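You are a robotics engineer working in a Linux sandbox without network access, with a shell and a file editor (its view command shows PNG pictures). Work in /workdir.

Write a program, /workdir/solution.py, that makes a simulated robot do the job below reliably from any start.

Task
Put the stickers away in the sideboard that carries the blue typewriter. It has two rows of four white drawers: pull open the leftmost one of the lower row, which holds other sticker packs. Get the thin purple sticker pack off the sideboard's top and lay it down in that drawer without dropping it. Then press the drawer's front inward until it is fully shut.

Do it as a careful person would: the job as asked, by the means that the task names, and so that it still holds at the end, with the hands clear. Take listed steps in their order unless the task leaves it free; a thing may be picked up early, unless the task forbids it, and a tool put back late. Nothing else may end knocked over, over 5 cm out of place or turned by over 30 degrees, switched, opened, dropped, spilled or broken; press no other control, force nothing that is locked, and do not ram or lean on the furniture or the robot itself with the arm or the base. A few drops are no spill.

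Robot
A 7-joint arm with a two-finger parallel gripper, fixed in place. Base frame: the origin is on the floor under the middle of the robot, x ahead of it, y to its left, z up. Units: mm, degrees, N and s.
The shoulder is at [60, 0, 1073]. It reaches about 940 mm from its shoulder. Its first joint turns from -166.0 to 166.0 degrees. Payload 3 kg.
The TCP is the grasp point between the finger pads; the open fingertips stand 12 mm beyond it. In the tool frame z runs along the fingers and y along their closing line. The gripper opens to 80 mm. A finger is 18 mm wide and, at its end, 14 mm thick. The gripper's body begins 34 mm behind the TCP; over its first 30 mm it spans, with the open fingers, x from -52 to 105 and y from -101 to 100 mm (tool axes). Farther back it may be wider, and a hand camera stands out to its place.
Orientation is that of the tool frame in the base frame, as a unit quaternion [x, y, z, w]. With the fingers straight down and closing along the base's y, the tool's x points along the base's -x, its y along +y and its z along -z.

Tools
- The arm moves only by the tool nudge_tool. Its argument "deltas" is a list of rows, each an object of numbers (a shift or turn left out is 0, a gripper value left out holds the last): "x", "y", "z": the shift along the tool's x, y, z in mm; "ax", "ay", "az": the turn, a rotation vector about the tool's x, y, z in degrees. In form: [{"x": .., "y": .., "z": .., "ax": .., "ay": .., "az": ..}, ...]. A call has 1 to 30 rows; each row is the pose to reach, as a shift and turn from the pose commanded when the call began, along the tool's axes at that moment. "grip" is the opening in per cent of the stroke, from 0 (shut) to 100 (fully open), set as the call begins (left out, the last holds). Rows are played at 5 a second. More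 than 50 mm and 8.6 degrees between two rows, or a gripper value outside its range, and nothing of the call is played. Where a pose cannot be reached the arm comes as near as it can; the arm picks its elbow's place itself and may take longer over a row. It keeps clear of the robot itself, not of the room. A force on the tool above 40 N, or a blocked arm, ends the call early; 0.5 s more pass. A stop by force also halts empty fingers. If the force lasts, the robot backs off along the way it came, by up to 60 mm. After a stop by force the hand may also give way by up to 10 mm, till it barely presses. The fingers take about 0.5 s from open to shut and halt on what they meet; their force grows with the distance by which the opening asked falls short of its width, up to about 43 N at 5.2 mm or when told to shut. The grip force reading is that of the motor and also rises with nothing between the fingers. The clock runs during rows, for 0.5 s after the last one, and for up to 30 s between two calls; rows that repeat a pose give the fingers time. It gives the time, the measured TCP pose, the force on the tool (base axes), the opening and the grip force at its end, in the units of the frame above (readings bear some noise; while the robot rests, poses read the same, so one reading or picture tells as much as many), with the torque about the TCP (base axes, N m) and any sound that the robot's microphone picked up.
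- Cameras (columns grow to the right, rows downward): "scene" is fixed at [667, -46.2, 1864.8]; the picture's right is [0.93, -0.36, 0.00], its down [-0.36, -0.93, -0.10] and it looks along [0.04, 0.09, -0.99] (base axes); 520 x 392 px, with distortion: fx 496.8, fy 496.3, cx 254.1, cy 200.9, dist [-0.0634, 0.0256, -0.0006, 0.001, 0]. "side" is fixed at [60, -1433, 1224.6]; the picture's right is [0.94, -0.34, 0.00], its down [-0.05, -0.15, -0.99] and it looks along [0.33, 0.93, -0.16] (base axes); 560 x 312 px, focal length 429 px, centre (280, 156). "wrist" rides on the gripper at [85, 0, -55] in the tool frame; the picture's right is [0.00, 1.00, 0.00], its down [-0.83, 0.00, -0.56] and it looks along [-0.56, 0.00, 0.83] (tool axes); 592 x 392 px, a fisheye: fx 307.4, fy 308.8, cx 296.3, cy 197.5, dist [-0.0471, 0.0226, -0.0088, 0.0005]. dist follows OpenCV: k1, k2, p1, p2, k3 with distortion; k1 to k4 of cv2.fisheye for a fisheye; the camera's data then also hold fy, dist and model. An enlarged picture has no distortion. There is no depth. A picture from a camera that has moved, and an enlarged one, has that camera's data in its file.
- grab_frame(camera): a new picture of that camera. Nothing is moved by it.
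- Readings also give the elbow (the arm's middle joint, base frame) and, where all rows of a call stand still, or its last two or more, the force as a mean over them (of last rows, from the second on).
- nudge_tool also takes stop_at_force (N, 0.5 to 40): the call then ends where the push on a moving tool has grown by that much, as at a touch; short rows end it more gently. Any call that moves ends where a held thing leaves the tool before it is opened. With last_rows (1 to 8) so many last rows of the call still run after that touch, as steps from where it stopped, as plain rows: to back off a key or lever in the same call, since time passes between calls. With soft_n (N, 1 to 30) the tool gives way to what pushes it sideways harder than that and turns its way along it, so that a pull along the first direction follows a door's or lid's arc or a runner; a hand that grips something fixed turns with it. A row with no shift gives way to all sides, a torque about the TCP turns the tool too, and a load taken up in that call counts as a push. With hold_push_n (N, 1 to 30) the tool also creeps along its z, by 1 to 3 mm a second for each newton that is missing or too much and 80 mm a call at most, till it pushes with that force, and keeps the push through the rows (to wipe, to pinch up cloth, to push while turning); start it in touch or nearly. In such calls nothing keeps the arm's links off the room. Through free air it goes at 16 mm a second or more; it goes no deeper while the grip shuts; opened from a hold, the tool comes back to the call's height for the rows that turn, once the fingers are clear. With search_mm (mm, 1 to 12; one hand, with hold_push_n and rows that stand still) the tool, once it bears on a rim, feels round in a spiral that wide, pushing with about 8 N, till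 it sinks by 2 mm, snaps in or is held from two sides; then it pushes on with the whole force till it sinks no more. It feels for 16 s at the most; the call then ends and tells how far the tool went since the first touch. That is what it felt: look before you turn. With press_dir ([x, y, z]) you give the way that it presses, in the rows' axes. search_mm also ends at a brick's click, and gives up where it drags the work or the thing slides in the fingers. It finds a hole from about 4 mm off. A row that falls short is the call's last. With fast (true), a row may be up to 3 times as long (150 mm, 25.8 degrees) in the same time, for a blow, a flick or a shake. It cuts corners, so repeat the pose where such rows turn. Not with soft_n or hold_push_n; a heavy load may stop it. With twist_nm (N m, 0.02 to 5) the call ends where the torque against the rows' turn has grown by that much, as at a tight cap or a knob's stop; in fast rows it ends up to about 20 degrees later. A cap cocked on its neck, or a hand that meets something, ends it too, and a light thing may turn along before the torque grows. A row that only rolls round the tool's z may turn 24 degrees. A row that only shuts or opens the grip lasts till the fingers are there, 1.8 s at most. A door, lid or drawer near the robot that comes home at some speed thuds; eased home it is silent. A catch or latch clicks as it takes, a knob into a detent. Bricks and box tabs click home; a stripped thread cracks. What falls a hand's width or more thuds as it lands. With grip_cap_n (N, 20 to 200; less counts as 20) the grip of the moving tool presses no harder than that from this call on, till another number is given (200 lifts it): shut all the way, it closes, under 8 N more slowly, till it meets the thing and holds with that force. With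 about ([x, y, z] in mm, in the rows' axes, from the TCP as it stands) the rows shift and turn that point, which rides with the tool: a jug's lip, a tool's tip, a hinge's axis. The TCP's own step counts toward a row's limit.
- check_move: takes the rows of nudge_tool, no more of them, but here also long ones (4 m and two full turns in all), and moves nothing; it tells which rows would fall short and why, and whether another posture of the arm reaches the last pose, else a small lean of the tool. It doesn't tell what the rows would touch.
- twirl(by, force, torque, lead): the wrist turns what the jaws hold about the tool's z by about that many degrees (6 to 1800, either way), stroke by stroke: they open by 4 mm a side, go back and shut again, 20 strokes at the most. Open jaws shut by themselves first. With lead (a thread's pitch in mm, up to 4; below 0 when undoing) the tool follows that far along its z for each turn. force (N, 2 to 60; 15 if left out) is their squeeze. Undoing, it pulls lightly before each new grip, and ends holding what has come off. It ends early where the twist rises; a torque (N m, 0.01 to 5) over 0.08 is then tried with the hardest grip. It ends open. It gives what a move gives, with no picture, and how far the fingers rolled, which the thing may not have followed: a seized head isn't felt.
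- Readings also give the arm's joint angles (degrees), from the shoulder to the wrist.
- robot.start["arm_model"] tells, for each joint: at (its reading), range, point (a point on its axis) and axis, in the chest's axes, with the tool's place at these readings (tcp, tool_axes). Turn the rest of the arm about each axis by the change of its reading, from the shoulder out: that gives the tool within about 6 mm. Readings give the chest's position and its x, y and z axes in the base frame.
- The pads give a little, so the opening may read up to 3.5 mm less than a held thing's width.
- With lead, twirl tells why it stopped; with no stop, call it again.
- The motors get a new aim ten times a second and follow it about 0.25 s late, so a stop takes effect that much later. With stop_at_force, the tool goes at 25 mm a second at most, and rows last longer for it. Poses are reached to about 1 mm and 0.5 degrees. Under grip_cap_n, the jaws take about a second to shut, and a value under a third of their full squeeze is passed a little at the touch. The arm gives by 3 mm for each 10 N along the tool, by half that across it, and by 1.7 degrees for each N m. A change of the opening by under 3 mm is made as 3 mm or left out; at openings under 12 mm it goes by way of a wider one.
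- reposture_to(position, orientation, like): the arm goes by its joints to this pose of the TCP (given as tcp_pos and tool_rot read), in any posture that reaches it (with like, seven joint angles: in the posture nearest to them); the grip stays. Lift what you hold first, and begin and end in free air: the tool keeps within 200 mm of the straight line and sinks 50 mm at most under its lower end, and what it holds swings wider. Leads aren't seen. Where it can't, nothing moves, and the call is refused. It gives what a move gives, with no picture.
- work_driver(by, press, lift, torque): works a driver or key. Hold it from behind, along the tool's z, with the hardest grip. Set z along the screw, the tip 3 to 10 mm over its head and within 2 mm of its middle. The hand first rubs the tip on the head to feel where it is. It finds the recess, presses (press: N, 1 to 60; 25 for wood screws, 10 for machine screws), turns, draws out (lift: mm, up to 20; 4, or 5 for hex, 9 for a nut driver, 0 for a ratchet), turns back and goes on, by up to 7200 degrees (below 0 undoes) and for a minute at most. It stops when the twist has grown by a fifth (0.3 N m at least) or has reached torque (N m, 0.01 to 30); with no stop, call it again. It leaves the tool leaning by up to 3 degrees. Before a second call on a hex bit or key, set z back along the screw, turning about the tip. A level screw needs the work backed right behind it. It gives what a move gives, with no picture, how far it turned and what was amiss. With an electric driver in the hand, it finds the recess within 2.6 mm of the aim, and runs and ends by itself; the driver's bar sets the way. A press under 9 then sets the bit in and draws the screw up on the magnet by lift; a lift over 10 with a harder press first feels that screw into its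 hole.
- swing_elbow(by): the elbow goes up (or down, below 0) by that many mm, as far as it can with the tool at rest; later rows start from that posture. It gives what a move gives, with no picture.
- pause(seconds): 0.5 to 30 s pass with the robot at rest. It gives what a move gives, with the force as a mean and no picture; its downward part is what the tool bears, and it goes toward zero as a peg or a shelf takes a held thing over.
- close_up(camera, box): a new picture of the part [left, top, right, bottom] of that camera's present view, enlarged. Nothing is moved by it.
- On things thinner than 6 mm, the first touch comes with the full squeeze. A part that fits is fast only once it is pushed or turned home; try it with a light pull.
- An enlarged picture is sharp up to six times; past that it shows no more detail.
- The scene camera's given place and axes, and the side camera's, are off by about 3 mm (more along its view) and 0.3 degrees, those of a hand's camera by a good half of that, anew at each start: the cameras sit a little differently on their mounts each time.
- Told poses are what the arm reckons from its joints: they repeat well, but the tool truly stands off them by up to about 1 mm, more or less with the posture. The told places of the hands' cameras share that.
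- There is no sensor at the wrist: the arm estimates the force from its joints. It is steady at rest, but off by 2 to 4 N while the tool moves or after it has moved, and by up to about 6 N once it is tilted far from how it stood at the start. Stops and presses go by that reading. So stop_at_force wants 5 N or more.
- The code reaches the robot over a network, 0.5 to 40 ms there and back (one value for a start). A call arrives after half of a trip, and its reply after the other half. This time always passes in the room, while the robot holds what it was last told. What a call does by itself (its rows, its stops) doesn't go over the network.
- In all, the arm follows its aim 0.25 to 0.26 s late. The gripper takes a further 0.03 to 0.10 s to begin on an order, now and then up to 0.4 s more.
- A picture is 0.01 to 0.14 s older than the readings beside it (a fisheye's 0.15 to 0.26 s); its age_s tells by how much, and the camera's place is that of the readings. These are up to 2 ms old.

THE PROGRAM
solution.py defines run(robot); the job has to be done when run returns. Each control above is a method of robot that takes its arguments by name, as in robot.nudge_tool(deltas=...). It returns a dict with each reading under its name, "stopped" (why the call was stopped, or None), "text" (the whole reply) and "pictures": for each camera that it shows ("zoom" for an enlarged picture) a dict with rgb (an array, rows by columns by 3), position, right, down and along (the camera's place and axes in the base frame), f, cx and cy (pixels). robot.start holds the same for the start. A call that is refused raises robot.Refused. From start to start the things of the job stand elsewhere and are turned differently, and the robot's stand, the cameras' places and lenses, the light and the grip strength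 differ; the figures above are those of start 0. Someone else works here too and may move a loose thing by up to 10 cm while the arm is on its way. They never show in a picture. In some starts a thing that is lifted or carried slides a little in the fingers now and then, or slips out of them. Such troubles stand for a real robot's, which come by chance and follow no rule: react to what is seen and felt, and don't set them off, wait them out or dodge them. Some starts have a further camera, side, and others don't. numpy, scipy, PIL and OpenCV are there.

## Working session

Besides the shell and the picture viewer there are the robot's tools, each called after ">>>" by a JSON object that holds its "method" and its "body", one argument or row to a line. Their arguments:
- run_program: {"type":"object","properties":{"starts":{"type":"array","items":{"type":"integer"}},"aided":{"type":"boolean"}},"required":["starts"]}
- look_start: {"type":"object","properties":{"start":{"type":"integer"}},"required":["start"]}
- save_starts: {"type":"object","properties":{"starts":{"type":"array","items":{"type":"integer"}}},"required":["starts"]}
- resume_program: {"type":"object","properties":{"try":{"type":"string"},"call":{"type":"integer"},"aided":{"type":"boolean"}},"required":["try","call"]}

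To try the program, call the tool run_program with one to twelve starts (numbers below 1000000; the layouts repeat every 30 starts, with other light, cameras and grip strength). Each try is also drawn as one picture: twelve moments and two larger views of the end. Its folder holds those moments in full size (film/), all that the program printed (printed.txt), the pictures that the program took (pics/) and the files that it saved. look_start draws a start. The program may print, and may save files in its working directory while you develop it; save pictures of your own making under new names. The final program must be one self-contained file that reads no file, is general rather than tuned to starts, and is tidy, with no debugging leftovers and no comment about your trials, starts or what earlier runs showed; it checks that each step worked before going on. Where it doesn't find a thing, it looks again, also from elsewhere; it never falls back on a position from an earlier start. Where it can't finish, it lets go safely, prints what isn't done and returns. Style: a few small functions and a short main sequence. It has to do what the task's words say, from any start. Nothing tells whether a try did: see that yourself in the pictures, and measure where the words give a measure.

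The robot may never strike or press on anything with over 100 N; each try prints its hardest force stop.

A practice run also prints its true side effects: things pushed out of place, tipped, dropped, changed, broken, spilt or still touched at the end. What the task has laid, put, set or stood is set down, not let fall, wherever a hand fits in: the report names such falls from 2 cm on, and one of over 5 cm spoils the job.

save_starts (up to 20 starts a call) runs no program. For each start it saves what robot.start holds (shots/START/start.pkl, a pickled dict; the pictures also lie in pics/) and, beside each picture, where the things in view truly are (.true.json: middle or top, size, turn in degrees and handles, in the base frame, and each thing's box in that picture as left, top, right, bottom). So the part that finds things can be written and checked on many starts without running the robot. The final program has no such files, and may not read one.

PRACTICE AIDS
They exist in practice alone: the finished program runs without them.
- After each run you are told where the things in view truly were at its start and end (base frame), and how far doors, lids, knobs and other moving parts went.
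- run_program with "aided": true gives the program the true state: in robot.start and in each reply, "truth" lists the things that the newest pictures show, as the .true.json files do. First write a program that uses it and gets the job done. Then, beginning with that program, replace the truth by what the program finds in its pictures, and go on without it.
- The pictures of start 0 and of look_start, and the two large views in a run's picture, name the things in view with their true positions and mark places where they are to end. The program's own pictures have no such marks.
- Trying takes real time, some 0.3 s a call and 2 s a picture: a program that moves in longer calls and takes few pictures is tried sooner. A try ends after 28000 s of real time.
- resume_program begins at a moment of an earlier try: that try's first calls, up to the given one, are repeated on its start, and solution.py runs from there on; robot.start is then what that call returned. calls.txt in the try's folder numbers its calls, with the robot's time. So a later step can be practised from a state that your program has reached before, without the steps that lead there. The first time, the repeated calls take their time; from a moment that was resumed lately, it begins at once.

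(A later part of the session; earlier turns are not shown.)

View /workdir/runs/026_start304/film.png

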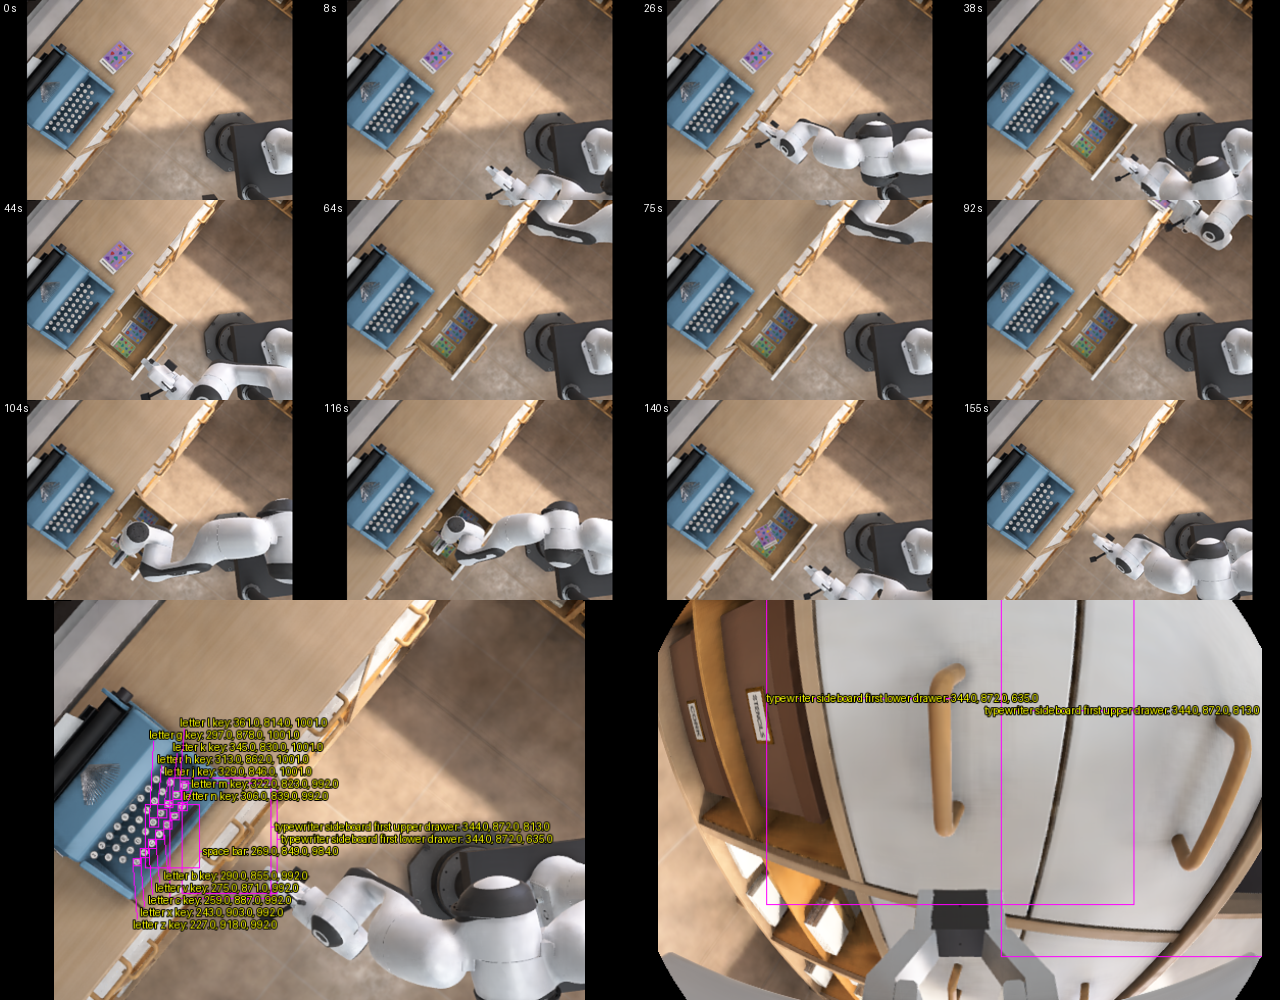

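```bash
cd /workdir; cmp solution.py dev/main.py && echo same; cat solution.py
```

```text
same
"""Put the purple sticker pack away in the lower left drawer of the typewriter's sideboard.

The pack is too thin to pinch off the top, so it is slid part way over the front edge and taken by its faces.
Once the sideboard is found, all places are in its frame: the origin is on the floor under the handle of the shut
drawer, x points into the sideboard, y to the left and z up. A "place" is (x, y, turn about z).
"""
import cv2
import numpy as np
from scipy.spatial.transform import Rotation

# The furniture's build (mm). The first three columns belong to the unit that adjoins on the left.
EDGE_X, FRONT_X = 20, 34
TOP_Z, RAIL_Z, HANDLE_Z, UPPER_HANDLE_Z, DRAWER_FLOOR_Z = 950, 577, 682, 860, 584
COLUMNS_Y = (1106, 744, 382, 0, -362, -724, -1086)
PACK_Z = TOP_Z + 5

TRAVEL = 260  # of the drawer on its runners
PICK_X = EDGE_X + 11  # the pack's middle when it overhangs enough to be taken, and still lies safely
GRIP_OFFSET = 28  # from the TCP to the middle of the held pack
REACH = 850  # from the shoulder to fingertips that press on the top
PACK, HANDLE = (1, 7), (7, 16)  # between these openings the shut fingers hold the one or the other
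WOOD, PURPLE = (3, 0, -3), (0, -4, 4)  # weights of log red, green and blue that bring these colours out


class Unfinished(Exception):
    """A step of the job could not be done."""


def turn(axis, degrees):
    return Rotation.from_euler(axis, degrees, degrees=True).as_matrix()


# Stances: the tool's axes, and joint angles near which the arm has room (the first counts from the tool's bearing).
DOWN = np.diag([-1.0, 1.0, -1.0])
LEVEL = np.array([[0.0, 0.0, 1.0], [1.0, 0.0, 0.0], [0.0, 1.0, 0.0]])
SURVEY = turn("y", -15) @ DOWN, (0, 0, 0, 125, -14, 44, 48)
AT_DRAWER = turn("y", 15) @ LEVEL, (15, 18, 0, 144, -115, 67, -105)
ON_PACK = turn("z", -12) @ turn("y", -35) @ turn("z", 180) @ DOWN, (0, 20, 0, 100, 0, 28, -170)
AT_EDGE = LEVEL, (-40, 14, 35, 133, 146, 56, -79)
LAYING = turn("x", 22) @ DOWN, (-25, 24, 24, 108, 15, 38, 22)


# ---------------------------------------------------------------- seeing

def sample(picture, points, weights):
    """A weighted sum of the log colours that the picture shows at these points; NaN where they are out of view."""
    offset = points - picture["position"]
    x, y, z = (offset @ picture[axis] for axis in ("right", "down", "along"))
    radius = np.hypot(x, y) + 1e-9
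    angle = np.minimum(np.arctan2(radius, z), 1.05)
    k = np.asarray(picture.get("dist", np.zeros(5)))
    r, terms = (angle, k[:4]) if picture.get("model") == "fisheye" else (np.tan(angle), k[[0, 1, 4]])
    scale = r * np.polyval([*terms[::-1], 1], r * r) / radius
    u = np.where(angle < 1.05, picture["cx"] + picture["f"] * x * scale, -9)
    v = picture["cy"] + picture.get("fy", picture["f"]) * y * scale
    image = np.log(cv2.GaussianBlur(picture["rgb"].astype("f"), (0, 0), 0.8) + 12) @ np.float32(weights)
    return cv2.remap(image, u.astype("f"), v.astype("f"), cv2.INTER_LINEAR, borderValue=np.nan)


def patches(picture, corner, size, z, step, *tests):
    """Outlines (x, y), largest first, of the parts of a level area whose colour passes each (weights, least) test."""
    x, y = np.meshgrid(*(np.arange(low, low + span, step) for low, span in zip(corner, size)))
    points = np.dstack([x, y, np.full(x.shape, z)])
    mask = np.all([sample(picture, points, weights) > least for weights, least in tests], axis=0)
    mask = cv2.morphologyEx(mask.astype("u1"), cv2.MORPH_CLOSE, np.ones((5, 5)))
    outlines = cv2.findContours(mask, cv2.RETR_EXTERNAL, cv2.CHAIN_APPROX_NONE)[0]
    outlines = [np.float32(outline[:, 0] * step + corner) for outline in outlines]
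    return sorted((o for o in outlines if cv2.contourArea(o) > 2500), key=cv2.contourArea, reverse=True)


def around(place, xs, ys, turns):
    """All places that differ from this one by these shifts (along their own axes) and turns."""
    steps = np.stack(np.meshgrid(xs, ys, turns), axis=-1).reshape(-1, 3)
    shifts = np.einsum("nij,nj->ni", turn("z", place[2] + steps[:, 2:]), steps * (1, 1, 0))
    return place + shifts + steps * (0, 0, 1)


def apart(place, other):
    return np.linalg.norm((place - other)[:2])


def skew(pack):
    """By how many degrees the pack's long side is turned from the front edge."""
    return (pack[2] + 90) % 180 - 90


def best_place(picture, colour, marks, places):
    """The place where the marks (pairs of a point on the colour and one beside it) match best, and how well."""
    points = np.reshape(marks, (-1, 3)) @ turn("z", places[:, 2:]).transpose(0, 2, 1)
    seen = sample(picture, points + (places * (1, 1, 0))[:, None], colour)
    scores = np.nansum(np.tanh(seen[:, ::2] - seen[:, 1::2]), axis=1) / len(marks)
    return places[scores.argmax()], scores.max()


def refine(picture, colour, marks, place, degrees_per_mm):
    for step in (3, 2, 1, 0.5):
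        span = np.arange(-3, 4) * step
        place, score = best_place(picture, colour, marks, around(place, span, span, span * degrees_per_mm))
    return place, score


def rail_marks(gap):
    """The wooden top and the rail that bound the white fronts above and below."""
    return [mark for y in range(-700, 701, 35) for mark in (
        [(EDGE_X, y, TOP_Z - 20 + gap), (EDGE_X, y, TOP_Z - 20 - gap)],
        [(FRONT_X, y, RAIL_Z - 10), (FRONT_X, y, RAIL_Z + gap)])]


def handle_marks(y, z):
    bar = [[(0, y + d, z), (10 * s, y + d, z + 10 * s)] for d in range(-35, 36, 14) for s in (-1, 1)]
    legs = [[(x, y + d, z), (x, y + d + 14 * s, z)] for x in (14, 24) for d in (-51, 51) for s in (-1, 1)]
    return bar + legs


def front_marks():
    """The rails, and the posts and handles of every column."""
    marks = rail_marks(10)
    for y in COLUMNS_Y:
        marks += [[(FRONT_X, y + 181 * s, z), (FRONT_X, y + 161 * s, z)] for z in range(600, 920, 30) for s in (-1, 1)]
        marks += handle_marks(y, HANDLE_Z) + handle_marks(y, UPPER_HANDLE_Z)
    return marks


def pack_marks(z):
    """The pack's outline and the line between its purple field and its white header."""
    marks = []
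    for gap in (1.2, 2.5):
        marks += [[(s * (40 - gap), y, z), (s * (40 + gap), y, z)] for y in range(-55, 56, 10) for s in (-1, 1)]
        marks += [[(x, y - s * gap, z), (x, y + s * gap, z)]
                  for x in range(-35, 36, 10) for y, s in ((-60, -1), (40, 1), (60, 1))]
    return marks


def find_typewriter(picture, corner, size):
    """The outline of the largest teal thing over that part of the top, or None."""
    found = patches(picture, corner, size, TOP_Z, 4, ((-1, 0, 1), 0.25), ((-1, 1, 0), 0.15))
    return found[0] if found else None


def typewriter_foot(picture):
    """The point of the typewriter's outline nearest to the camera, which its height displaces least, or None."""
    outline = find_typewriter(picture, (0, -1400), (1700, 2800))
    if outline is not None:
        return (*outline[np.linalg.norm(outline - picture["position"][:2], axis=1).argmin()], 0)


def find_sideboard(picture, typewriter):
    """The place of the sideboard on which that point lies, or None."""
    place = np.array(typewriter, float)
    place, _ = best_place(picture, WOOD, rail_marks(25), around(place, range(-560, -20, 8), [0], range(-80, 81, 2)))
    place, _ = best_place(picture, WOOD, rail_marks(10), around(place, range(-20, 21, 4), [0], np.linspace(-3, 3, 13)))
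    place, _ = best_place(picture, WOOD, front_marks(), around(place, (-6, 0, 6), range(-260, 1280, 4), [0]))
    place, score = refine(picture, WOOD, front_marks(), place, 0.1)
    return place if score > 0.2 else None


def drawer_out(picture):
    """How far the drawer stands out, going by its handle."""
    place, score = best_place(picture, WOOD, handle_marks(0, HANDLE_Z), around(np.zeros(3), range(-275, 9), [0], [0]))
    if score < 0.3:
        raise Unfinished("the drawer's handle is not to be seen")
    return -place[0]


def find_pack(picture, corner=(-40, -1280), size=(500, 1480), z=PACK_Z):
    """The place of the purple pack where it lies flat in that area (by default on the top), or None."""
    best, best_score = None, 0.3
    for outline in patches(picture, corner, size, z, 2, ((0, -1, 1), 0.1), ((1, -1, 0), 0))[:4]:
        middle, _, angle = cv2.minAreaRect(outline)
        for start in around(np.r_[middle, angle], [0], [10], (0, 90, 180, 270)):
            place, score = refine(picture, PURPLE, pack_marks(z), start, 0.7)
            if score > best_score:
                best, best_score = place, score
    return best


# ---------------------------------------------------------------- moving

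class Hand:
    """The gripper and the cameras, moved and read in a frame that can be set on the sideboard."""

    def __init__(self, robot):
        self.robot, self.reading = robot, robot.start
        self.origin, self.axes = np.zeros(3), np.eye(3)

    def set_frame(self, place):
        self.origin = self.origin + self.axes @ (place * (1, 1, 0))
        self.axes = self.axes @ turn("z", place[2])

    def local(self, point):
        return (np.asarray(point) - self.origin) @ self.axes

    @property
    def position(self):
        return self.local(self.reading["tcp_pos"])

    @property
    def rotation(self):
        return self.axes.T @ Rotation.from_quat(self.reading["tool_rot"]).as_matrix()

    @property
    def shoulder(self):
        return self.local(self.robot.start["arm_model"]["point"][1] + np.asarray(self.reading["chest position"]))

    def holds(self, thing):
        return thing[0] < self.reading["width"] <= thing[1] and self.reading["finger_force"] > 5

    def look(self, camera="wrist"):
        picture = dict(self.robot.grab_frame(camera=camera)["pictures"][camera])
        picture.update({axis: np.asarray(picture[axis]) @ self.axes for axis in ("right", "down", "along")})
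        picture["position"] = self.local(picture["position"])
        return picture

    def stay(self, **options):
        """Stand still while the fingers move or a push builds up."""
        self.reading = self.robot.nudge_tool(deltas=[{}] * 3, **options)

    def shift(self, by, rotation=None, step=40, **options):
        """Move straight on from the commanded pose, about step mm a row. Tells whether nothing stopped it."""
        twist = np.eye(3) if rotation is None else self.rotation.T @ rotation
        whole = np.r_[by @ self.rotation, Rotation.from_matrix(twist).as_rotvec(degrees=True)]
        count = min(28, 1 + int(max(np.linalg.norm(whole[:3]) / step, np.linalg.norm(whole[3:]) / (step / 5))))
        rows = [whole * min(1, row / count) for row in range(1, count + 3)]
        deltas = [dict(zip(("x", "y", "z", "ax", "ay", "az"), row.tolist())) for row in rows]
        self.reading = self.robot.nudge_tool(deltas=deltas, **options)
        return not self.reading["stopped"]

    def reach(self, target, rotation=None, **options):
        """Move through free air. Tells whether the tool got there."""
        for tolerance in (2, 5):
            if not self.shift(target - self.position, rotation, **options):
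                return False
            if np.linalg.norm(target - self.position) < tolerance:
                return True
        return False

    def move(self, target, rotation=None, **options):
        if not self.reach(target, rotation, **options):
            raise Unfinished(f"the hand did not get to its place ({self.reading['stopped'] or 'out of reach'})")

    def jump(self, target, stance):
        """Go by the joints into another stance."""
        rotation, posture = stance
        position = self.origin + self.axes @ target
        bearing = np.degrees(np.arctan2(position[1], position[0] - 60))
        self.reading = self.robot.reposture_to(
            position=position.tolist(), orientation=Rotation.from_matrix(self.axes @ rotation).as_quat().tolist(),
            like=[float(bearing + posture[0]), *posture[1:]])
        if self.reading["stopped"]:
            raise Unfinished(f"the arm was stopped on its way ({self.reading['stopped']})")
        self.stay()

    def press_on(self, x, sense):
        """Creep along x to an end stop near that place, harder where it sticks short. Tells whether it got there."""
        for force in (12, 24, 36):
            self.shift((x + 14 * sense - self.position[0], 0, 0), step=1.3, stop_at_force=force)
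            if (x - self.position[0]) * sense < 4:
                return True
        return False

    def touch_down(self, lowest):
        """Sink until something bears the tool; a touch counts when it is felt twice at one height."""
        last = np.inf
        while not self.shift((0, 0, lowest - self.position[2]), step=3, stop_at_force=5):
            if last - self.position[2] < 1.5:
                return True
            last = self.position[2]
        return False


# ---------------------------------------------------------------- the steps of the job

def locate_sideboard(hand):
    """Set the hand's frame on the sideboard that carries the typewriter."""
    for bearing in (None, 0, 35, -35, 70):
        if bearing is not None:
            hand.jump(turn("z", bearing) @ (420, 0, 1250), (turn("z", bearing) @ SURVEY[0], SURVEY[1]))
        view = hand.look()
        typewriter = typewriter_foot(hand.look("scene")) or typewriter_foot(view)
        place = find_sideboard(view, typewriter) if typewriter else None
        if place is not None:
            break
    else:
        raise Unfinished("the typewriter's sideboard was not found")
    hand.set_frame(place)
    for viewpoint in ((-230, -30, 1050), (-290, -80, 1120)):
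        hand.jump(viewpoint, SURVEY)
        place = find_sideboard(hand.look(), hand.local(typewriter))
        if place is not None:
            hand.set_frame(place)
            return
    raise Unfinished("the drawers could not be made out")


def open_drawer(hand):
    """Pinch the handle and draw the drawer out to the end of its runners."""
    viewpoint, out = (-310, 0, 850), 0
    hand.jump(viewpoint, AT_DRAWER)
    for squeeze in (20, 200, 200):  # capped jaws shut without a jolt; the full squeeze is for a handle that slips
        hand.move((-out - 70, 0, HANDLE_Z + 6), grip=50)
        hand.move((2 - out, 0, HANDLE_Z), step=15)
        hand.stay(grip=0, grip_cap_n=squeeze)
        if hand.holds(HANDLE):
            hand.shift((min(0, out + 10 - TRAVEL), 0, 0), step=12, soft_n=5)
        opened = hand.holds(HANDLE) and hand.press_on(2 - TRAVEL, -1) and hand.holds(HANDLE)
        hand.stay(grip=50, grip_cap_n=200)
        hand.move((viewpoint[0], 0, HANDLE_Z + 10), step=20)
        hand.move(viewpoint)
        out = drawer_out(hand.look())
        if opened and out > TRAVEL - 15:
            hand.move((-200, 0, 1080), grip=100)
            return
    raise Unfinished("the drawer did not open")


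def pick_y(hand):
    """Where along the edge the level hand has room to take the pack."""
    return hand.shoulder[1] - 220


def locate_pack(hand, guess):
    """Look down on the top, first over the guess and then all along it. Gives the pack's place and the picture."""
    sweep = [(x, y) for x in (60, 150) for y in (-280, -500, -720)]
    for x, y in ([] if guess is None else [guess[:2]]) + sweep:
        hand.reach((min(x - 55, 70), min(y, -280), 1115), ON_PACK[0], grip=100)
        picture = hand.look()
        pack = find_pack(picture)
        if pack is not None:
            return pack, picture
    raise Unfinished("the pack is not to be seen on the top")


def press_point(hand, pack, picture):
    """Where to press: behind the pack's middle, unless the typewriter is in the way or the arm is too short."""
    point = pack[:2] + (22, 0)
    typewriter = find_typewriter(picture, (EDGE_X, pack[1]), (pack[0] + 40, 400))
    if typewriter is not None:
        point[1] = min(point[1], typewriter[:, 1].min() - 122)
    arm = point - hand.shoulder[:2]
    point -= arm * max(0, 1 - REACH / np.linalg.norm(arm))
    axes = turn("z", pack[2])[:2, :2]
    return pack[:2] + axes @ np.clip((point - pack[:2]) @ axes, (-28, -48), (28, 48))


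def drag_pack(hand, pack, point, sure):
    """Press on the pack and slide it toward the edge, squaring it up. Gives the place where it should then lie.

    Unless its place is sure, it is left alone where the picture at the touch does not show it under the fingers.
    """
    twist = np.clip(-skew(pack), -25, 25)
    offset = point - pack[:2]
    straight = abs(twist) < 12 and offset[0] > 15 and abs(offset[1]) < 15
    goal = np.array([PICK_X if straight else EDGE_X + 65, pick_y(hand), pack[2] + twist])
    lean = np.clip((np.linalg.norm(point - hand.shoulder[:2]) - REACH) / 6, 0, 7)  # a flatter hand reaches farther
    rotation = turn("z", -max(twist, 0)) @ ON_PACK[0] @ turn("y", lean)
    hand.move((*point, PACK_Z + 55), rotation, grip=50 if abs(offset[1]) < 20 else 0)
    hand.move((*point, PACK_Z + 24), step=15)
    touched = hand.touch_down(TOP_Z + 8)
    seen, score = refine(hand.look(), PURPLE, pack_marks(PACK_Z), pack, 0.7)
    if touched and (sure or score > 0.2 and apart(seen, pack) < 9):
        push = {"hold_push_n": 7, "press_dir": (-hand.rotation[2]).tolist()}
        hand.stay(**push)
        end = goal * (1, 1, 0) + turn("z", twist) @ (hand.position - (pack if sure else seen) * (1, 1, 0))
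        hand.shift(end - hand.position, turn("z", twist) @ rotation, step=8, **push)
    else:
        goal = pack
    hand.shift((0, 0, 40), step=15)
    return goal


def slide_pack_to_edge(hand):
    """Bring the pack to overhang the edge, lying square to it. Gives its place."""
    guess, before = find_pack(hand.look("scene")), None
    hand.jump((0, pick_y(hand) + 100, 1130), ON_PACK)
    for _ in range(10):
        pack, picture = locate_pack(hand, guess)
        if pack[0] < PICK_X + 5 and abs(pack[1] - pick_y(hand)) < 40 and abs(skew(pack)) < 7:
            return pack
        sure = before is not None and apart(pack, before) < 4
        guess, before = drag_pack(hand, pack, press_point(hand, pack, picture), sure), pack
    raise Unfinished("the pack could not be slid to the edge")


def pick_pack(hand, pack):
    """Take the overhanging pack by its faces. Tells whether it is held."""
    y, z = pack[1], TOP_Z + 3
    hand.jump((-70, y, 1020), AT_EDGE)
    seen = find_pack(hand.look())
    if seen is None or apart(seen, pack) < 25:  # glare may hide the pack from this low view
        hand.move((-45, y, z), grip=40)
        hand.move((pack[0] - GRIP_OFFSET, y, z), step=8)
        hand.stay(grip=0)
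        hand.shift((0, 0, 20), step=8)
        hand.move((-110, y, 1010), step=25)
    return hand.holds(PACK)


def put_back(hand):
    """Lay the held pack on the top again, the way it was taken."""
    x, y, z = PICK_X - GRIP_OFFSET, pick_y(hand), TOP_Z + 3
    hand.move((-130, hand.position[1], 1000))
    hand.jump((-110, y, 1010), AT_EDGE)
    hand.move((x, y, z + 20), step=25)
    hand.move((x, y, z), step=8)
    hand.stay(grip=40)
    hand.move((-70, y, z), step=15)


def set_down(hand):
    """Stand the leaning pack on its edge, then ease the lower finger away from under it until it lies flat."""
    hand.touch_down(DRAWER_FLOOR_Z + 45)
    hand.stay(grip=25)
    hand.shift((0, -6, 0), step=3, grip=50)
    for by in ((0, -18, -8), (0, -12, -20), (0, -12, 0)):
        hand.shift(by, step=4, stop_at_force=8)
    hand.shift((0, 28, 42), step=15)


def pack_in_drawer(hand):
    """Look for the pack in the drawer, from several places since sunlight may wash its colour out."""
    for viewpoint, camera in (((-130, 0, 900), "wrist"), ((-108, 30, 790), "wrist"), ((-240, -100, 1000), "scene")):
        hand.reach(viewpoint, grip=100)
        if find_pack(hand.look(camera), (-230, -160), (330, 320), DRAWER_FLOOR_Z + 9) is not None:
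            return True
    return False


def lay_pack(hand):
    """Carry the pack into the open drawer and lay it down. Tells whether it was felt or seen to get there."""
    hand.jump((-130, 45, 960), LAYING)
    way = [(-108, 45, 880), (-108, 45, 760), (-78, 45, 712)]  # slants between the upper handle and the drawer's front
    laid = all(hand.holds(PACK) and hand.reach(point, step=10, stop_at_force=12) for point in way) and hand.holds(PACK)
    if laid:
        set_down(hand)
    for x, _, z in way[::-1]:
        if z > hand.position[2]:
            hand.move((x, 30, z), step=20)
    if hand.holds(PACK):
        put_back(hand)
        return False
    seen = pack_in_drawer(hand)
    if laid and not seen:
        print("The pack was let go on the drawer's floor, but the pictures do not confirm that it lies flat.")
    return laid or seen


def shut_drawer(hand):
    """Press the front home with shut fingers, above the handle, and draw straight back."""
    z, home = HANDLE_Z + 36, FRONT_X - 14.5
    hand.move((-200, 0, 950))
    hand.jump((-300, 0, 870), AT_DRAWER)
    hand.move((-300, 0, z), grip=0)
    hand.move((-260, 0, z), step=20)
    hand.shift((home - 12 - hand.position[0], 0, 0), step=10)
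    shut = hand.press_on(home, 1)
    hand.shift((-120, 0, 0), step=25)
    if not shut:
        raise Unfinished("the drawer did not shut")


def stow_pack(hand):
    """Get the pack off the top and into the drawer, starting over when it is missed, lost or put back."""
    for _ in range(4):
        if pick_pack(hand, slide_pack_to_edge(hand)) and lay_pack(hand):
            return
        hand.move((-150, hand.position[1], 1100))
    raise Unfinished("the pack did not get into the drawer")


def let_go(hand):
    """After a failure: set a held pack down or free the handle, and draw back."""
    try:
        if hand.holds(PACK):
            put_back(hand)
        elif hand.holds(HANDLE):
            hand.stay(grip=50)
        hand.shift(-50 * hand.rotation[:, 2], step=10, stop_at_force=10)
    except (Unfinished, hand.robot.Refused) as trouble:
        print("The hand could not be brought clear:", trouble)


def run(robot):
    hand = Hand(robot)
    steps = [locate_sideboard, open_drawer, stow_pack, shut_drawer]
    try:
        while steps:
            steps[0](hand)
            steps.pop(0)
    except (Unfinished, robot.Refused) as trouble:
        let_go(hand)
        print(f"Stopped because {trouble}. Not done:", ", ".join(step.__name__.replace("_", " ") for step in steps))
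```

```bash
cd /workdir; ls runs | tail -15; cat runs/026_start304/calls.txt | head -40; ls runs/026_start304 runs/026_start304/pics
```

```text
021_start34
022_start34
023_start34
024_start33
025_start34
026_start300
026_start301
026_start302
026_start303
026_start304
026_start305
026_start306
026_start307
026_start308
026_start309
1 0.0 s grab_frame
2 0.0 s grab_frame
3 2.4 s reposture_to
4 3.5 s nudge_tool
5 3.5 s grab_frame
6 8.4 s reposture_to
7 9.5 s nudge_tool
8 12.0 s nudge_tool
9 13.9 s nudge_tool
10 14.7 s nudge_tool
11 16.0 s nudge_tool
12 20.1 s nudge_tool
13 21.8 s nudge_tool
14 21.8 s grab_frame
15 24.4 s nudge_tool
16 26.3 s nudge_tool
17 27.6 s nudge_tool
18 32.7 s nudge_tool
19 37.1 s nudge_tool
20 38.4 s nudge_tool
21 39.9 s nudge_tool
22 41.6 s nudge_tool
23 41.6 s grab_frame
24 44.0 s nudge_tool
25 44.0 s grab_frame
26 47.0 s reposture_to
27 48.1 s nudge_tool
28 50.5 s nudge_tool
29 50.5 s grab_frame
30 52.3 s nudge_tool
31 53.8 s nudge_tool
32 55.5 s nudge_tool
33 56.7 s nudge_tool
34 56.7 s grab_frame
35 57.8 s nudge_tool
36 64.3 s nudge_tool
37 65.8 s nudge_tool
38 67.5 s nudge_tool
39 67.5 s grab_frame
40 69.3 s nudge_tool
runs/026_start304:
calls.txt
film
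film.png
pics
printed.txt
solution.py

runs/026_start304/pics:
000_scene.json
000_scene.png
000_side.json
000_side.png
000_wrist.json
000_wrist.png
001_wrist.json
001_wrist.png
002_scene.json
002_scene.png
005_wrist.json
005_wrist.png
017_wrist.json
017_wrist.png
029_wrist.json
029_wrist.png
032_scene.json
032_scene.png
037_wrist.json
037_wrist.png
043_wrist.json
043_wrist.png
049_wrist.json
049_wrist.png
055_wrist.json
055_wrist.png
062_wrist.json
062_wrist.png
066_wrist.json
066_wrist.png
096_wrist.json
096_wrist.png
```

```bash
cd /workdir; cp solution.py dev/final_026.py; cat > solution.py <<'EOF'
def run(robot):
    print(robot.start["text"])
    r = robot.pause(seconds=1)
    print(r["text"])
    robot.grab_frame(camera="wrist")
EOF
```

```text
(no output)
```

>>> {"method": "resume_program", "body": {
  "try": "026_start304",
  "call": 10
}}

```text
start 304: the program ran to its end; ended at 16 s after 2 calls; force stops 1, the hardest at 40 N; side effects: unit b drawer1b is still touched; picture: runs/027_start304/film.png
truly, at the start (base frame, mm): typewriter sideboard first lower drawer middle [344.0, 872.0, 635.0], slid to 0.0 (shut 0.0, open 260.0); sticker pack middle [500.0, 716.0, 952.0], turned 40.0 degrees
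truly, at the end (base frame, mm): typewriter sideboard first lower drawer middle [344.0, 872.0, 635.0], slid to 0.0 (shut 0.0, open 260.0); sticker pack middle [500.0, 716.0, 952.0], turned 40.0 degrees; typewriter sideboard first upper drawer middle [344.0, 872.0, 813.0], slid to 0.0 (shut 0.0, open 260.0); space bar middle [269.0, 849.0, 984.0], slid to -0.0 (shut 0.0, open 8.0); letter n key middle [306.0, 839.0, 992.0], slid to -0.0 (shut 0.0, open 9.0); letter m key middle [322.0, 823.0, 992.0], slid to -0.0 (shut 0.0, open 9.0); stencils box middle [393.0, 922.0, 440.0], turned -46.0 degrees; letter b key middle [290.0, 855.0, 992.0], slid to -0.0 (shut 0.0, open 9.0); letter v key middle [275.0, 871.0, 992.0], slid to -0.0 (shut 0.0, open 9.0); letter c key middle [259.0, 887.0, 992.0], slid to -0.0 (shut 0.0, open 9.0); letter x key middle [243.0, 903.0, 992.0], slid to -0.0 (shut 0.0, open 9.0); letter j key middle [329.0, 846.0, 1001.0], slid to -0.0 (shut 0.0, open 9.0); letter h key middle [313.0, 862.0, 1001.0], slid to -0.0 (shut 0.0, open 9.0); letter k key middle [345.0, 830.0, 1001.0], slid to -0.0 (shut 0.0, open 9.0); letter g key middle [297.0, 878.0, 1001.0], slid to -0.0 (shut 0.0, open 9.0); letter l key middle [361.0, 814.0, 1001.0], slid to -0.0 (shut 0.0, open 9.0)
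truly, parts that move: typewriter sideboard first lower drawer slides from 0 (shut) to 260 (open) mm: 0 at the start, 0 to 0 on the way, 0 at the end; space bar slides from 0 (shut) to 8 (open) mm: -0 at the start, -0 to -0 on the way, -0 at the end; letter m key slides from 0 (shut) to 9 (open) mm: -0 at the start, -0 to -0 on the way, -0 at the end; letter n key slides from 0 (shut) to 9 (open) mm: -0 at the start, -0 to -0 on the way, -0 at the end; letter b key slides from 0 (shut) to 9 (open) mm: -0 at the start, -0 to -0 on the way, -0 at the end; letter v key slides from 0 (shut) to 9 (open) mm: -0 at the start, -0 to -0 on the way, -0 at the end; letter c key slides from 0 (shut) to 9 (open) mm: -0 at the start, -0 to -0 on the way, -0 at the end; letter k key slides from 0 (shut) to 9 (open) mm: -0 at the start, -0 to -0 on the way, -0 at the end
clock: 14.7
tcp_pos: [236.8, 765.0, 681.1]
tool_rot: [0.301, 0.734, 0.564, 0.231]
wrist_force: [2.4, 1.8, -2.4]
mean force: [0.76, 1.23, -2.95]
wrist_torque: [0.31, 0.15, 0.16]
width: 19.2
finger_force: 4.0
joint angles: [86.8, 74.9, -5.9, 69.9, -125.5, 46.5, -115.1]
elbow: [87.0, 325.0, 1076.0]
joints allow a turn about the tool's z of: [260.0, -100.0]
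chest position: [0.1, -0.0, 1072.9]
chest axes: [[1.0, 0.0, 0.0], [0.0, 1.0, 0.0], [0.0, 0.0, 1.0]]
stops so far: 1, the hardest at 40 N
stopped in row 1: the force on the tool passed its limit at 40 N (the readings are from after the stop); the commanded pose is now the measured one
clock: 16.2
tcp_pos: [236.8, 765.0, 681.1]
tool_rot: [0.3, 0.734, 0.564, 0.232]
wrist_force: [2.4, 1.8, -2.4]
mean force: [2.5, 1.74, -2.42]
wrist_torque: [0.25, 0.12, 0.06]
width: 11.9
finger_force: 21.7
joint angles: [86.8, 74.9, -6.0, 69.9, -125.5, 46.5, -115.1]
elbow: [87.0, 325.0, 1076.0]
chest position: [0.1, -0.0, 1072.9]
chest axes: [[1.0, 0.0, 0.0], [0.0, 1.0, 0.0], [0.0, 0.0, 1.0]]
stops so far: 1, the hardest at 40 N
```

>>> {"method": "resume_program", "body": {
  "try": "026_start304",
  "call": 9
}}

```text
start 304: the program ran to its end; ended at 15 s after 2 calls; force stops 0; side effects: none; picture: runs/028_start304/film.png
truly, at the start (base frame, mm): typewriter sideboard first lower drawer middle [344.0, 872.0, 635.0], slid to 0.0 (shut 0.0, open 260.0); sticker pack middle [500.0, 716.0, 952.0], turned 40.0 degrees
truly, at the end (base frame, mm): typewriter sideboard first lower drawer middle [344.0, 872.0, 635.0], slid to 0.0 (shut 0.0, open 260.0); sticker pack middle [500.0, 716.0, 952.0], turned 40.0 degrees; typewriter sideboard first upper drawer middle [344.0, 872.0, 813.0], slid to 0.0 (shut 0.0, open 260.0); space bar middle [269.0, 849.0, 984.0], slid to -0.0 (shut 0.0, open 8.0); letter n key middle [306.0, 839.0, 992.0], slid to -0.0 (shut 0.0, open 9.0); letter m key middle [322.0, 823.0, 992.0], slid to -0.0 (shut 0.0, open 9.0); letter b key middle [290.0, 855.0, 992.0], slid to -0.0 (shut 0.0, open 9.0); stencils box middle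 [393.0, 922.0, 440.0], turned -46.0 degrees; letter v key middle [275.0, 871.0, 992.0], slid to -0.0 (shut 0.0, open 9.0); letter c key middle [259.0, 887.0, 992.0], slid to -0.0 (shut 0.0, open 9.0); letter x key middle [243.0, 903.0, 992.0], slid to -0.0 (shut 0.0, open 9.0); letter j key middle [329.0, 846.0, 1001.0], slid to -0.0 (shut 0.0, open 9.0); letter h key middle [313.0, 862.0, 1001.0], slid to -0.0 (shut 0.0, open 9.0); letter k key middle [345.0, 830.0, 1001.0], slid to -0.0 (shut 0.0, open 9.0); letter g key middle [297.0, 878.0, 1001.0], slid to -0.0 (shut 0.0, open 9.0); letter z key middle [227.0, 918.0, 992.0], slid to -0.0 (shut 0.0, open 9.0)
truly, parts that move: typewriter sideboard first lower drawer slides from 0 (shut) to 260 (open) mm: 0 at the start, 0 to 0 on the way, 0 at the end; space bar slides from 0 (shut) to 8 (open) mm: -0 at the start, -0 to -0 on the way, -0 at the end; letter m key slides from 0 (shut) to 9 (open) mm: -0 at the start, -0 to -0 on the way, -0 at the end; letter n key slides from 0 (shut) to 9 (open) mm: -0 at the start, -0 to -0 on the way, -0 at the end; letter b key slides from 0 (shut) to 9 (open) mm: -0 at the start, -0 to -0 on the way, -0 at the end; letter v key slides from 0 (shut) to 9 (open) mm: -0 at the start, -0 to -0 on the way, -0 at the end; letter c key slides from 0 (shut) to 9 (open) mm: -0 at the start, -0 to -0 on the way, -0 at the end; letter k key slides from 0 (shut) to 9 (open) mm: -0 at the start, -0 to -0 on the way, -0 at the end
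clock: 13.9
tcp_pos: [236.2, 765.5, 682.3]
tool_rot: [0.302, 0.733, 0.564, 0.23]
wrist_force: [1.1, 1.6, -3.0]
mean force: [1.62, 1.54, -3.31]
wrist_torque: [0.39, 0.08, -0.03]
width: 39.9
finger_force: 0.0
joint angles: [86.8, 74.8, -5.9, 70.0, -125.4, 46.6, -115.0]
elbow: [87.0, 325.0, 1077.0]
joints allow a turn about the tool's z of: [260.0, -100.0]
chest position: [0.1, -0.0, 1072.9]
chest axes: [[1.0, 0.0, 0.0], [0.0, 1.0, 0.0], [0.0, 0.0, 1.0]]
clock: 15.4
tcp_pos: [236.2, 765.4, 682.3]
tool_rot: [0.303, 0.733, 0.564, 0.231]
wrist_force: [1.1, 1.6, -3.0]
mean force: [1.15, 1.6, -2.95]
wrist_torque: [0.39, 0.07, -0.02]
width: 39.9
finger_force: 0.1
joint angles: [86.8, 74.8, -5.9, 70.0, -125.4, 46.6, -115.0]
elbow: [86.1, 325.0, 1077.0]
chest position: [0.1, -0.0, 1072.9]
chest axes: [[1.0, 0.0, 0.0], [0.0, 1.0, 0.0], [0.0, 0.0, 1.0]]
```

```bash
cd /workdir; cat > solution.py <<'EOF'
def show(tag, r):
    print(tag, r["clock"], r["tcp_pos"], r["wrist_force"], r["wrist_torque"], r["width"], r["finger_force"], r["stopped"])
def run(robot):
    show("start", robot.start)
    for i in range(3):
        show("close capped", robot.nudge_tool(deltas=[{}]*3, grip=0, grip_cap_n=20))
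        show("wait", robot.pause(seconds=0.5))
        show("open", robot.nudge_tool(deltas=[{}]*3, grip=50, grip_cap_n=200))
    for i in range(3):
        show("close", robot.nudge_tool(deltas=[{}]*3, grip=0))
        show("open", robot.nudge_tool(deltas=[{}]*3, grip=50))
    for g in (44, 38, 32, 26, 20, 0):
        show(f"grip {g}", robot.nudge_tool(deltas=[{}]*2, grip=g))
    robot.grab_frame(camera="wrist")
    show("open", robot.nudge_tool(deltas=[{}]*3, grip=50))
EOF
```

```text
(no output)
```

>>> {"method": "resume_program", "body": {
  "try": "026_start304",
  "call": 9
}}

```text
start 304: the program ran to its end; ended at 39 s after 23 calls; force stops 1, the hardest at 40 N; side effects: none; picture: runs/029_start304/film.png
truly, at the start (base frame, mm): typewriter sideboard first lower drawer middle [344.0, 872.0, 635.0], slid to 0.0 (shut 0.0, open 260.0); sticker pack middle [500.0, 716.0, 952.0], turned 40.0 degrees
truly, at the end (base frame, mm): typewriter sideboard first lower drawer middle [344.0, 872.0, 635.0], slid to 0.0 (shut 0.0, open 260.0); sticker pack middle [500.0, 716.0, 952.0], turned 40.0 degrees; typewriter sideboard first upper drawer middle [344.0, 872.0, 813.0], slid to 0.0 (shut 0.0, open 260.0); space bar middle [269.0, 849.0, 984.0], slid to -0.0 (shut 0.0, open 8.0); letter n key middle [306.0, 839.0, 992.0], slid to -0.0 (shut 0.0, open 9.0); letter m key middle [322.0, 823.0, 992.0], slid to -0.0 (shut 0.0, open 9.0); stencils box middle [393.0, 922.0, 440.0], turned -46.0 degrees; letter b key middle [290.0, 855.0, 992.0], slid to -0.0 (shut 0.0, open 9.0); letter v key middle [275.0, 871.0, 992.0], slid to -0.0 (shut 0.0, open 9.0); letter c key middle [259.0, 887.0, 992.0], slid to -0.0 (shut 0.0,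 open 9.0); letter x key middle [243.0, 903.0, 992.0], slid to -0.0 (shut 0.0, open 9.0); letter j key middle [329.0, 846.0, 1001.0], slid to -0.0 (shut 0.0, open 9.0); letter h key middle [313.0, 862.0, 1001.0], slid to -0.0 (shut 0.0, open 9.0); letter k key middle [345.0, 830.0, 1001.0], slid to -0.0 (shut 0.0, open 9.0); letter g key middle [297.0, 878.0, 1001.0], slid to -0.0 (shut 0.0, open 9.0); letter l key middle [361.0, 814.0, 1001.0], slid to -0.0 (shut 0.0, open 9.0)
truly, parts that move: typewriter sideboard first lower drawer slides from 0 (shut) to 260 (open) mm: 0 at the start, 0 to 0 on the way, 0 at the end; typewriter sideboard first upper drawer slides from 0 (shut) to 260 (open) mm: 0 at the start, 0 to 0 on the way, 0 at the end; space bar slides from 0 (shut) to 8 (open) mm: -0 at the start, -0 to -0 on the way, -0 at the end; letter n key slides from 0 (shut) to 9 (open) mm: -0 at the start, -0 to -0 on the way, -0 at the end; letter m key slides from 0 (shut) to 9 (open) mm: -0 at the start, -0 to -0 on the way, -0 at the end; letter b key slides from 0 (shut) to 9 (open) mm: -0 at the start, -0 to -0 on the way, -0 at the end; letter v key slides from 0 (shut) to 9 (open) mm: -0 at the start, -0 to -0 on the way, -0 at the end; letter c key slides from 0 (shut) to 9 (open) mm: -0 at the start, -0 to -0 on the way, -0 at the end
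start 13.9 [236.2, 765.5, 682.3] [1.1, 1.6, -3.0] [0.39, 0.08, -0.03] 39.9 0.0 None
close capped 14.7 [236.9, 765.1, 681.0] [2.4, 1.8, -2.4] [0.31, 0.15, 0.16] 19.2 3.9 stopped in row 1: the force on the tool passed its limit at 40 N (the readings are from after the stop); the commanded pose is now the measured one
wait 15.7 [236.9, 765.1, 681.0] [2.5, 1.7, -2.4] [0.29, 0.13, 0.13] 11.9 21.6 None
open 17.0 [236.9, 765.1, 681.0] [2.5, 1.7, -2.4] [0.3, 0.15, 0.17] 39.9 0.1 None
close capped 18.3 [236.9, 765.1, 681.0] [2.6, 1.7, -2.4] [0.36, 0.19, 0.27] 11.9 22.1 None
wait 19.3 [236.9, 765.1, 681.0] [2.4, 1.6, -2.3] [0.2, 0.08, 0.11] 11.9 21.5 None
open 20.6 [236.9, 765.1, 681.0] [2.5, 1.8, -2.4] [0.31, 0.16, 0.17] 39.9 0.1 None
close capped 22.1 [236.9, 765.1, 681.0] [2.6, 1.8, -2.4] [0.38, 0.18, 0.24] 11.9 22.0 None
wait 23.1 [236.9, 765.1, 681.0] [2.6, 1.7, -2.4] [0.37, 0.18, 0.25] 11.9 22.1 None
open 24.4 [236.9, 765.1, 681.0] [2.4, 1.8, -2.4] [0.31, 0.14, 0.16] 39.9 0.0 None
close 25.8 [236.9, 765.1, 681.0] [2.4, 1.9, -2.5] [0.25, 0.14, 0.09] 11.9 22.2 None
open 27.1 [236.9, 765.1, 681.0] [2.5, 1.9, -2.4] [0.3, 0.15, 0.16] 39.9 0.1 None
close 28.4 [236.9, 765.1, 681.0] [2.3, 1.8, -2.5] [0.27, 0.13, 0.09] 11.9 22.4 None
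open 29.7 [236.8, 765.2, 681.0] [2.5, 1.8, -2.5] [0.33, 0.15, 0.16] 39.9 0.0 None
close 31.0 [236.8, 765.2, 681.0] [2.5, 1.9, -2.4] [0.38, 0.14, 0.23] 11.9 21.7 None
open 32.3 [236.8, 765.2, 681.0] [2.5, 1.8, -2.4] [0.31, 0.15, 0.15] 39.9 0.1 None
grip 44 33.4 [236.8, 765.2, 681.0] [2.5, 1.9, -2.4] [0.31, 0.15, 0.16] 35.0 0.1 None
grip 38 34.3 [236.8, 765.2, 681.0] [2.5, 1.9, -2.5] [0.32, 0.14, 0.15] 30.8 0.1 None
grip 32 35.2 [236.8, 765.2, 681.0] [2.5, 1.9, -2.5] [0.32, 0.15, 0.15] 25.9 0.1 None
grip 26 36.1 [236.8, 765.2, 681.0] [2.5, 1.9, -2.5] [0.31, 0.14, 0.16] 21.0 0.1 None
grip 20 37.0 [236.8, 765.2, 681.0] [2.5, 1.9, -2.6] [0.32, 0.15, 0.16] 15.7 0.0 None
grip 0 38.1 [236.8, 765.2, 681.0] [2.4, 2.0, -2.5] [0.26, 0.12, 0.06] 11.9 21.8 None
open 39.4 [236.8, 765.2, 681.0] [2.5, 1.9, -2.4] [0.32, 0.14, 0.15] 39.9 0.0 None
```

```bash
cd /workdir; cat > solution.py <<'EOF'
def show(tag, r):
    print(tag, r["clock"], r["tcp_pos"], r["wrist_force"], r["width"], r["joint angles"], r["elbow"], r["stopped"])
def run(robot):
    show("start", robot.start)
    for i in range(3):
        show("stay", robot.nudge_tool(deltas=[{}]*3))
    show("close capped", robot.nudge_tool(deltas=[{}]*3, grip=0, grip_cap_n=20))
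    show("open", robot.nudge_tool(deltas=[{}]*3, grip=50, grip_cap_n=200))
EOF
```

```text
(no output)
```

>>> {"method": "resume_program", "body": {
  "try": "026_start304",
  "call": 9
}}

```text
start 304: the program ran to its end; ended at 20 s after 5 calls; force stops 0; side effects: none; picture: runs/030_start304/film.png
truly, at the start (base frame, mm): typewriter sideboard first lower drawer middle [344.0, 872.0, 635.0], slid to 0.0 (shut 0.0, open 260.0); sticker pack middle [500.0, 716.0, 952.0], turned 40.0 degrees
truly, at the end (base frame, mm): typewriter sideboard first lower drawer middle [344.0, 872.0, 635.0], slid to -0.0 (shut 0.0, open 260.0); sticker pack middle [500.0, 716.0, 952.0], turned 40.0 degrees; typewriter sideboard first upper drawer middle [344.0, 872.0, 813.0], slid to 0.0 (shut 0.0, open 260.0); space bar middle [269.0, 849.0, 984.0], slid to -0.0 (shut 0.0, open 8.0); letter n key middle [306.0, 839.0, 992.0], slid to -0.0 (shut 0.0, open 9.0); letter m key middle [322.0, 823.0, 992.0], slid to -0.0 (shut 0.0, open 9.0); letter b key middle [290.0, 855.0, 992.0], slid to -0.0 (shut 0.0, open 9.0); stencils box middle [393.0, 922.0, 440.0], turned -46.0 degrees; letter v key middle [275.0, 871.0, 992.0], slid to -0.0 (shut 0.0, open 9.0); letter c key middle [259.0, 887.0, 992.0], slid to -0.0 (shut 0.0, open 9.0); letter x key middle [243.0, 903.0, 992.0], slid to -0.0 (shut 0.0, open 9.0); letter j key middle [329.0, 846.0, 1001.0], slid to -0.0 (shut 0.0, open 9.0); letter h key middle [313.0, 862.0, 1001.0], slid to -0.0 (shut 0.0, open 9.0); letter k key middle [345.0, 830.0, 1001.0], slid to -0.0 (shut 0.0, open 9.0); letter g key middle [297.0, 878.0, 1001.0], slid to -0.0 (shut 0.0, open 9.0); letter l key middle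 [361.0, 814.0, 1001.0], slid to -0.0 (shut 0.0, open 9.0)
truly, parts that move: typewriter sideboard first lower drawer slides from 0 (shut) to 260 (open) mm: 0 at the start, 0 to 0 on the way, -0 at the end; typewriter sideboard first upper drawer slides from 0 (shut) to 260 (open) mm: 0 at the start, 0 to 0 on the way, 0 at the end; space bar slides from 0 (shut) to 8 (open) mm: -0 at the start, -0 to -0 on the way, -0 at the end; letter n key slides from 0 (shut) to 9 (open) mm: -0 at the start, -0 to -0 on the way, -0 at the end; letter m key slides from 0 (shut) to 9 (open) mm: -0 at the start, -0 to -0 on the way, -0 at the end; letter b key slides from 0 (shut) to 9 (open) mm: -0 at the start, -0 to -0 on the way, -0 at the end; letter v key slides from 0 (shut) to 9 (open) mm: -0 at the start, -0 to -0 on the way, -0 at the end; letter c key slides from 0 (shut) to 9 (open) mm: -0 at the start, -0 to -0 on the way, -0 at the end
start 13.9 [236.2, 765.5, 682.3] [1.1, 1.6, -3.0] 39.9 [86.8, 74.8, -5.9, 70.0, -125.4, 46.6, -115.0] [87.0, 325.0, 1077.0] None
stay 15.0 [236.2, 765.4, 682.3] [1.1, 1.6, -3.0] 39.9 [86.8, 74.8, -5.9, 70.0, -125.4, 46.6, -115.0] [86.1, 325.0, 1077.0] None
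stay 16.1 [236.1, 765.4, 682.3] [1.1, 1.6, -3.0] 39.9 [86.8, 74.8, -5.9, 70.0, -125.4, 46.6, -115.0] [86.1, 325.0, 1077.0] None
stay 17.2 [236.2, 765.4, 682.3] [1.2, 1.6, -2.9] 39.9 [86.8, 74.8, -5.9, 70.0, -125.4, 46.6, -115.0] [86.1, 325.0, 1077.0] None
close capped 18.9 [235.7, 765.3, 681.3] [0.4, 0.3, -2.8] 11.9 [86.9, 74.8, -5.9, 70.0, -125.4, 46.6, -115.2] [85.9, 326.1, 1075.9] None
open 20.2 [236.5, 765.3, 682.3] [3.5, 1.9, -3.4] 39.9 [86.8, 74.7, -5.9, 70.1, -125.4, 46.5, -115.2] [86.9, 325.0, 1076.9] None
```

```bash
cd /workdir; cat > solution.py <<'EOF'
import numpy as np, time
from scipy.spatial.transform import Rotation
def run(robot):
    r = robot.start
    home = np.array(r["tcp_pos"])
    def go(r, dz, grip):
        R = Rotation.from_quat(r["tool_rot"]).as_matrix()
        d = (home + (0, 0, dz) - np.array(r["tcp_pos"])) @ R
        row = dict(zip("xyz", d.tolist()))
        return robot.nudge_tool(deltas=[row]*3, grip=grip)
    for name in ("direct", "staged", "staged_capped"):
        for dz in (0, 1, 2):
            out = []
            for i in range(5):
                r = robot.nudge_tool(deltas=[{}]*3, grip=50, grip_cap_n=200)
                r = go(r, dz, 50)
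                time.sleep(0.013*i)
                z0 = r["tcp_pos"][2]
                s = None
                if name != "direct":
                    r = robot.nudge_tool(deltas=[{}]*3, grip=24)
                    s = r["stopped"]
                r = robot.nudge_tool(deltas=[{}]*3, grip=0, grip_cap_n=20 if name == "staged_capped" else 200)
                out.append((z0, r["tcp_pos"][2], r["width"], "STOP1" if s else "", "STOP" if r["stopped"] else ""))
            print(name, dz, out)
    robot.nudge_tool(deltas=[{}]*3, grip=50, grip_cap_n=200)
EOF
```

```text
(no output)
```

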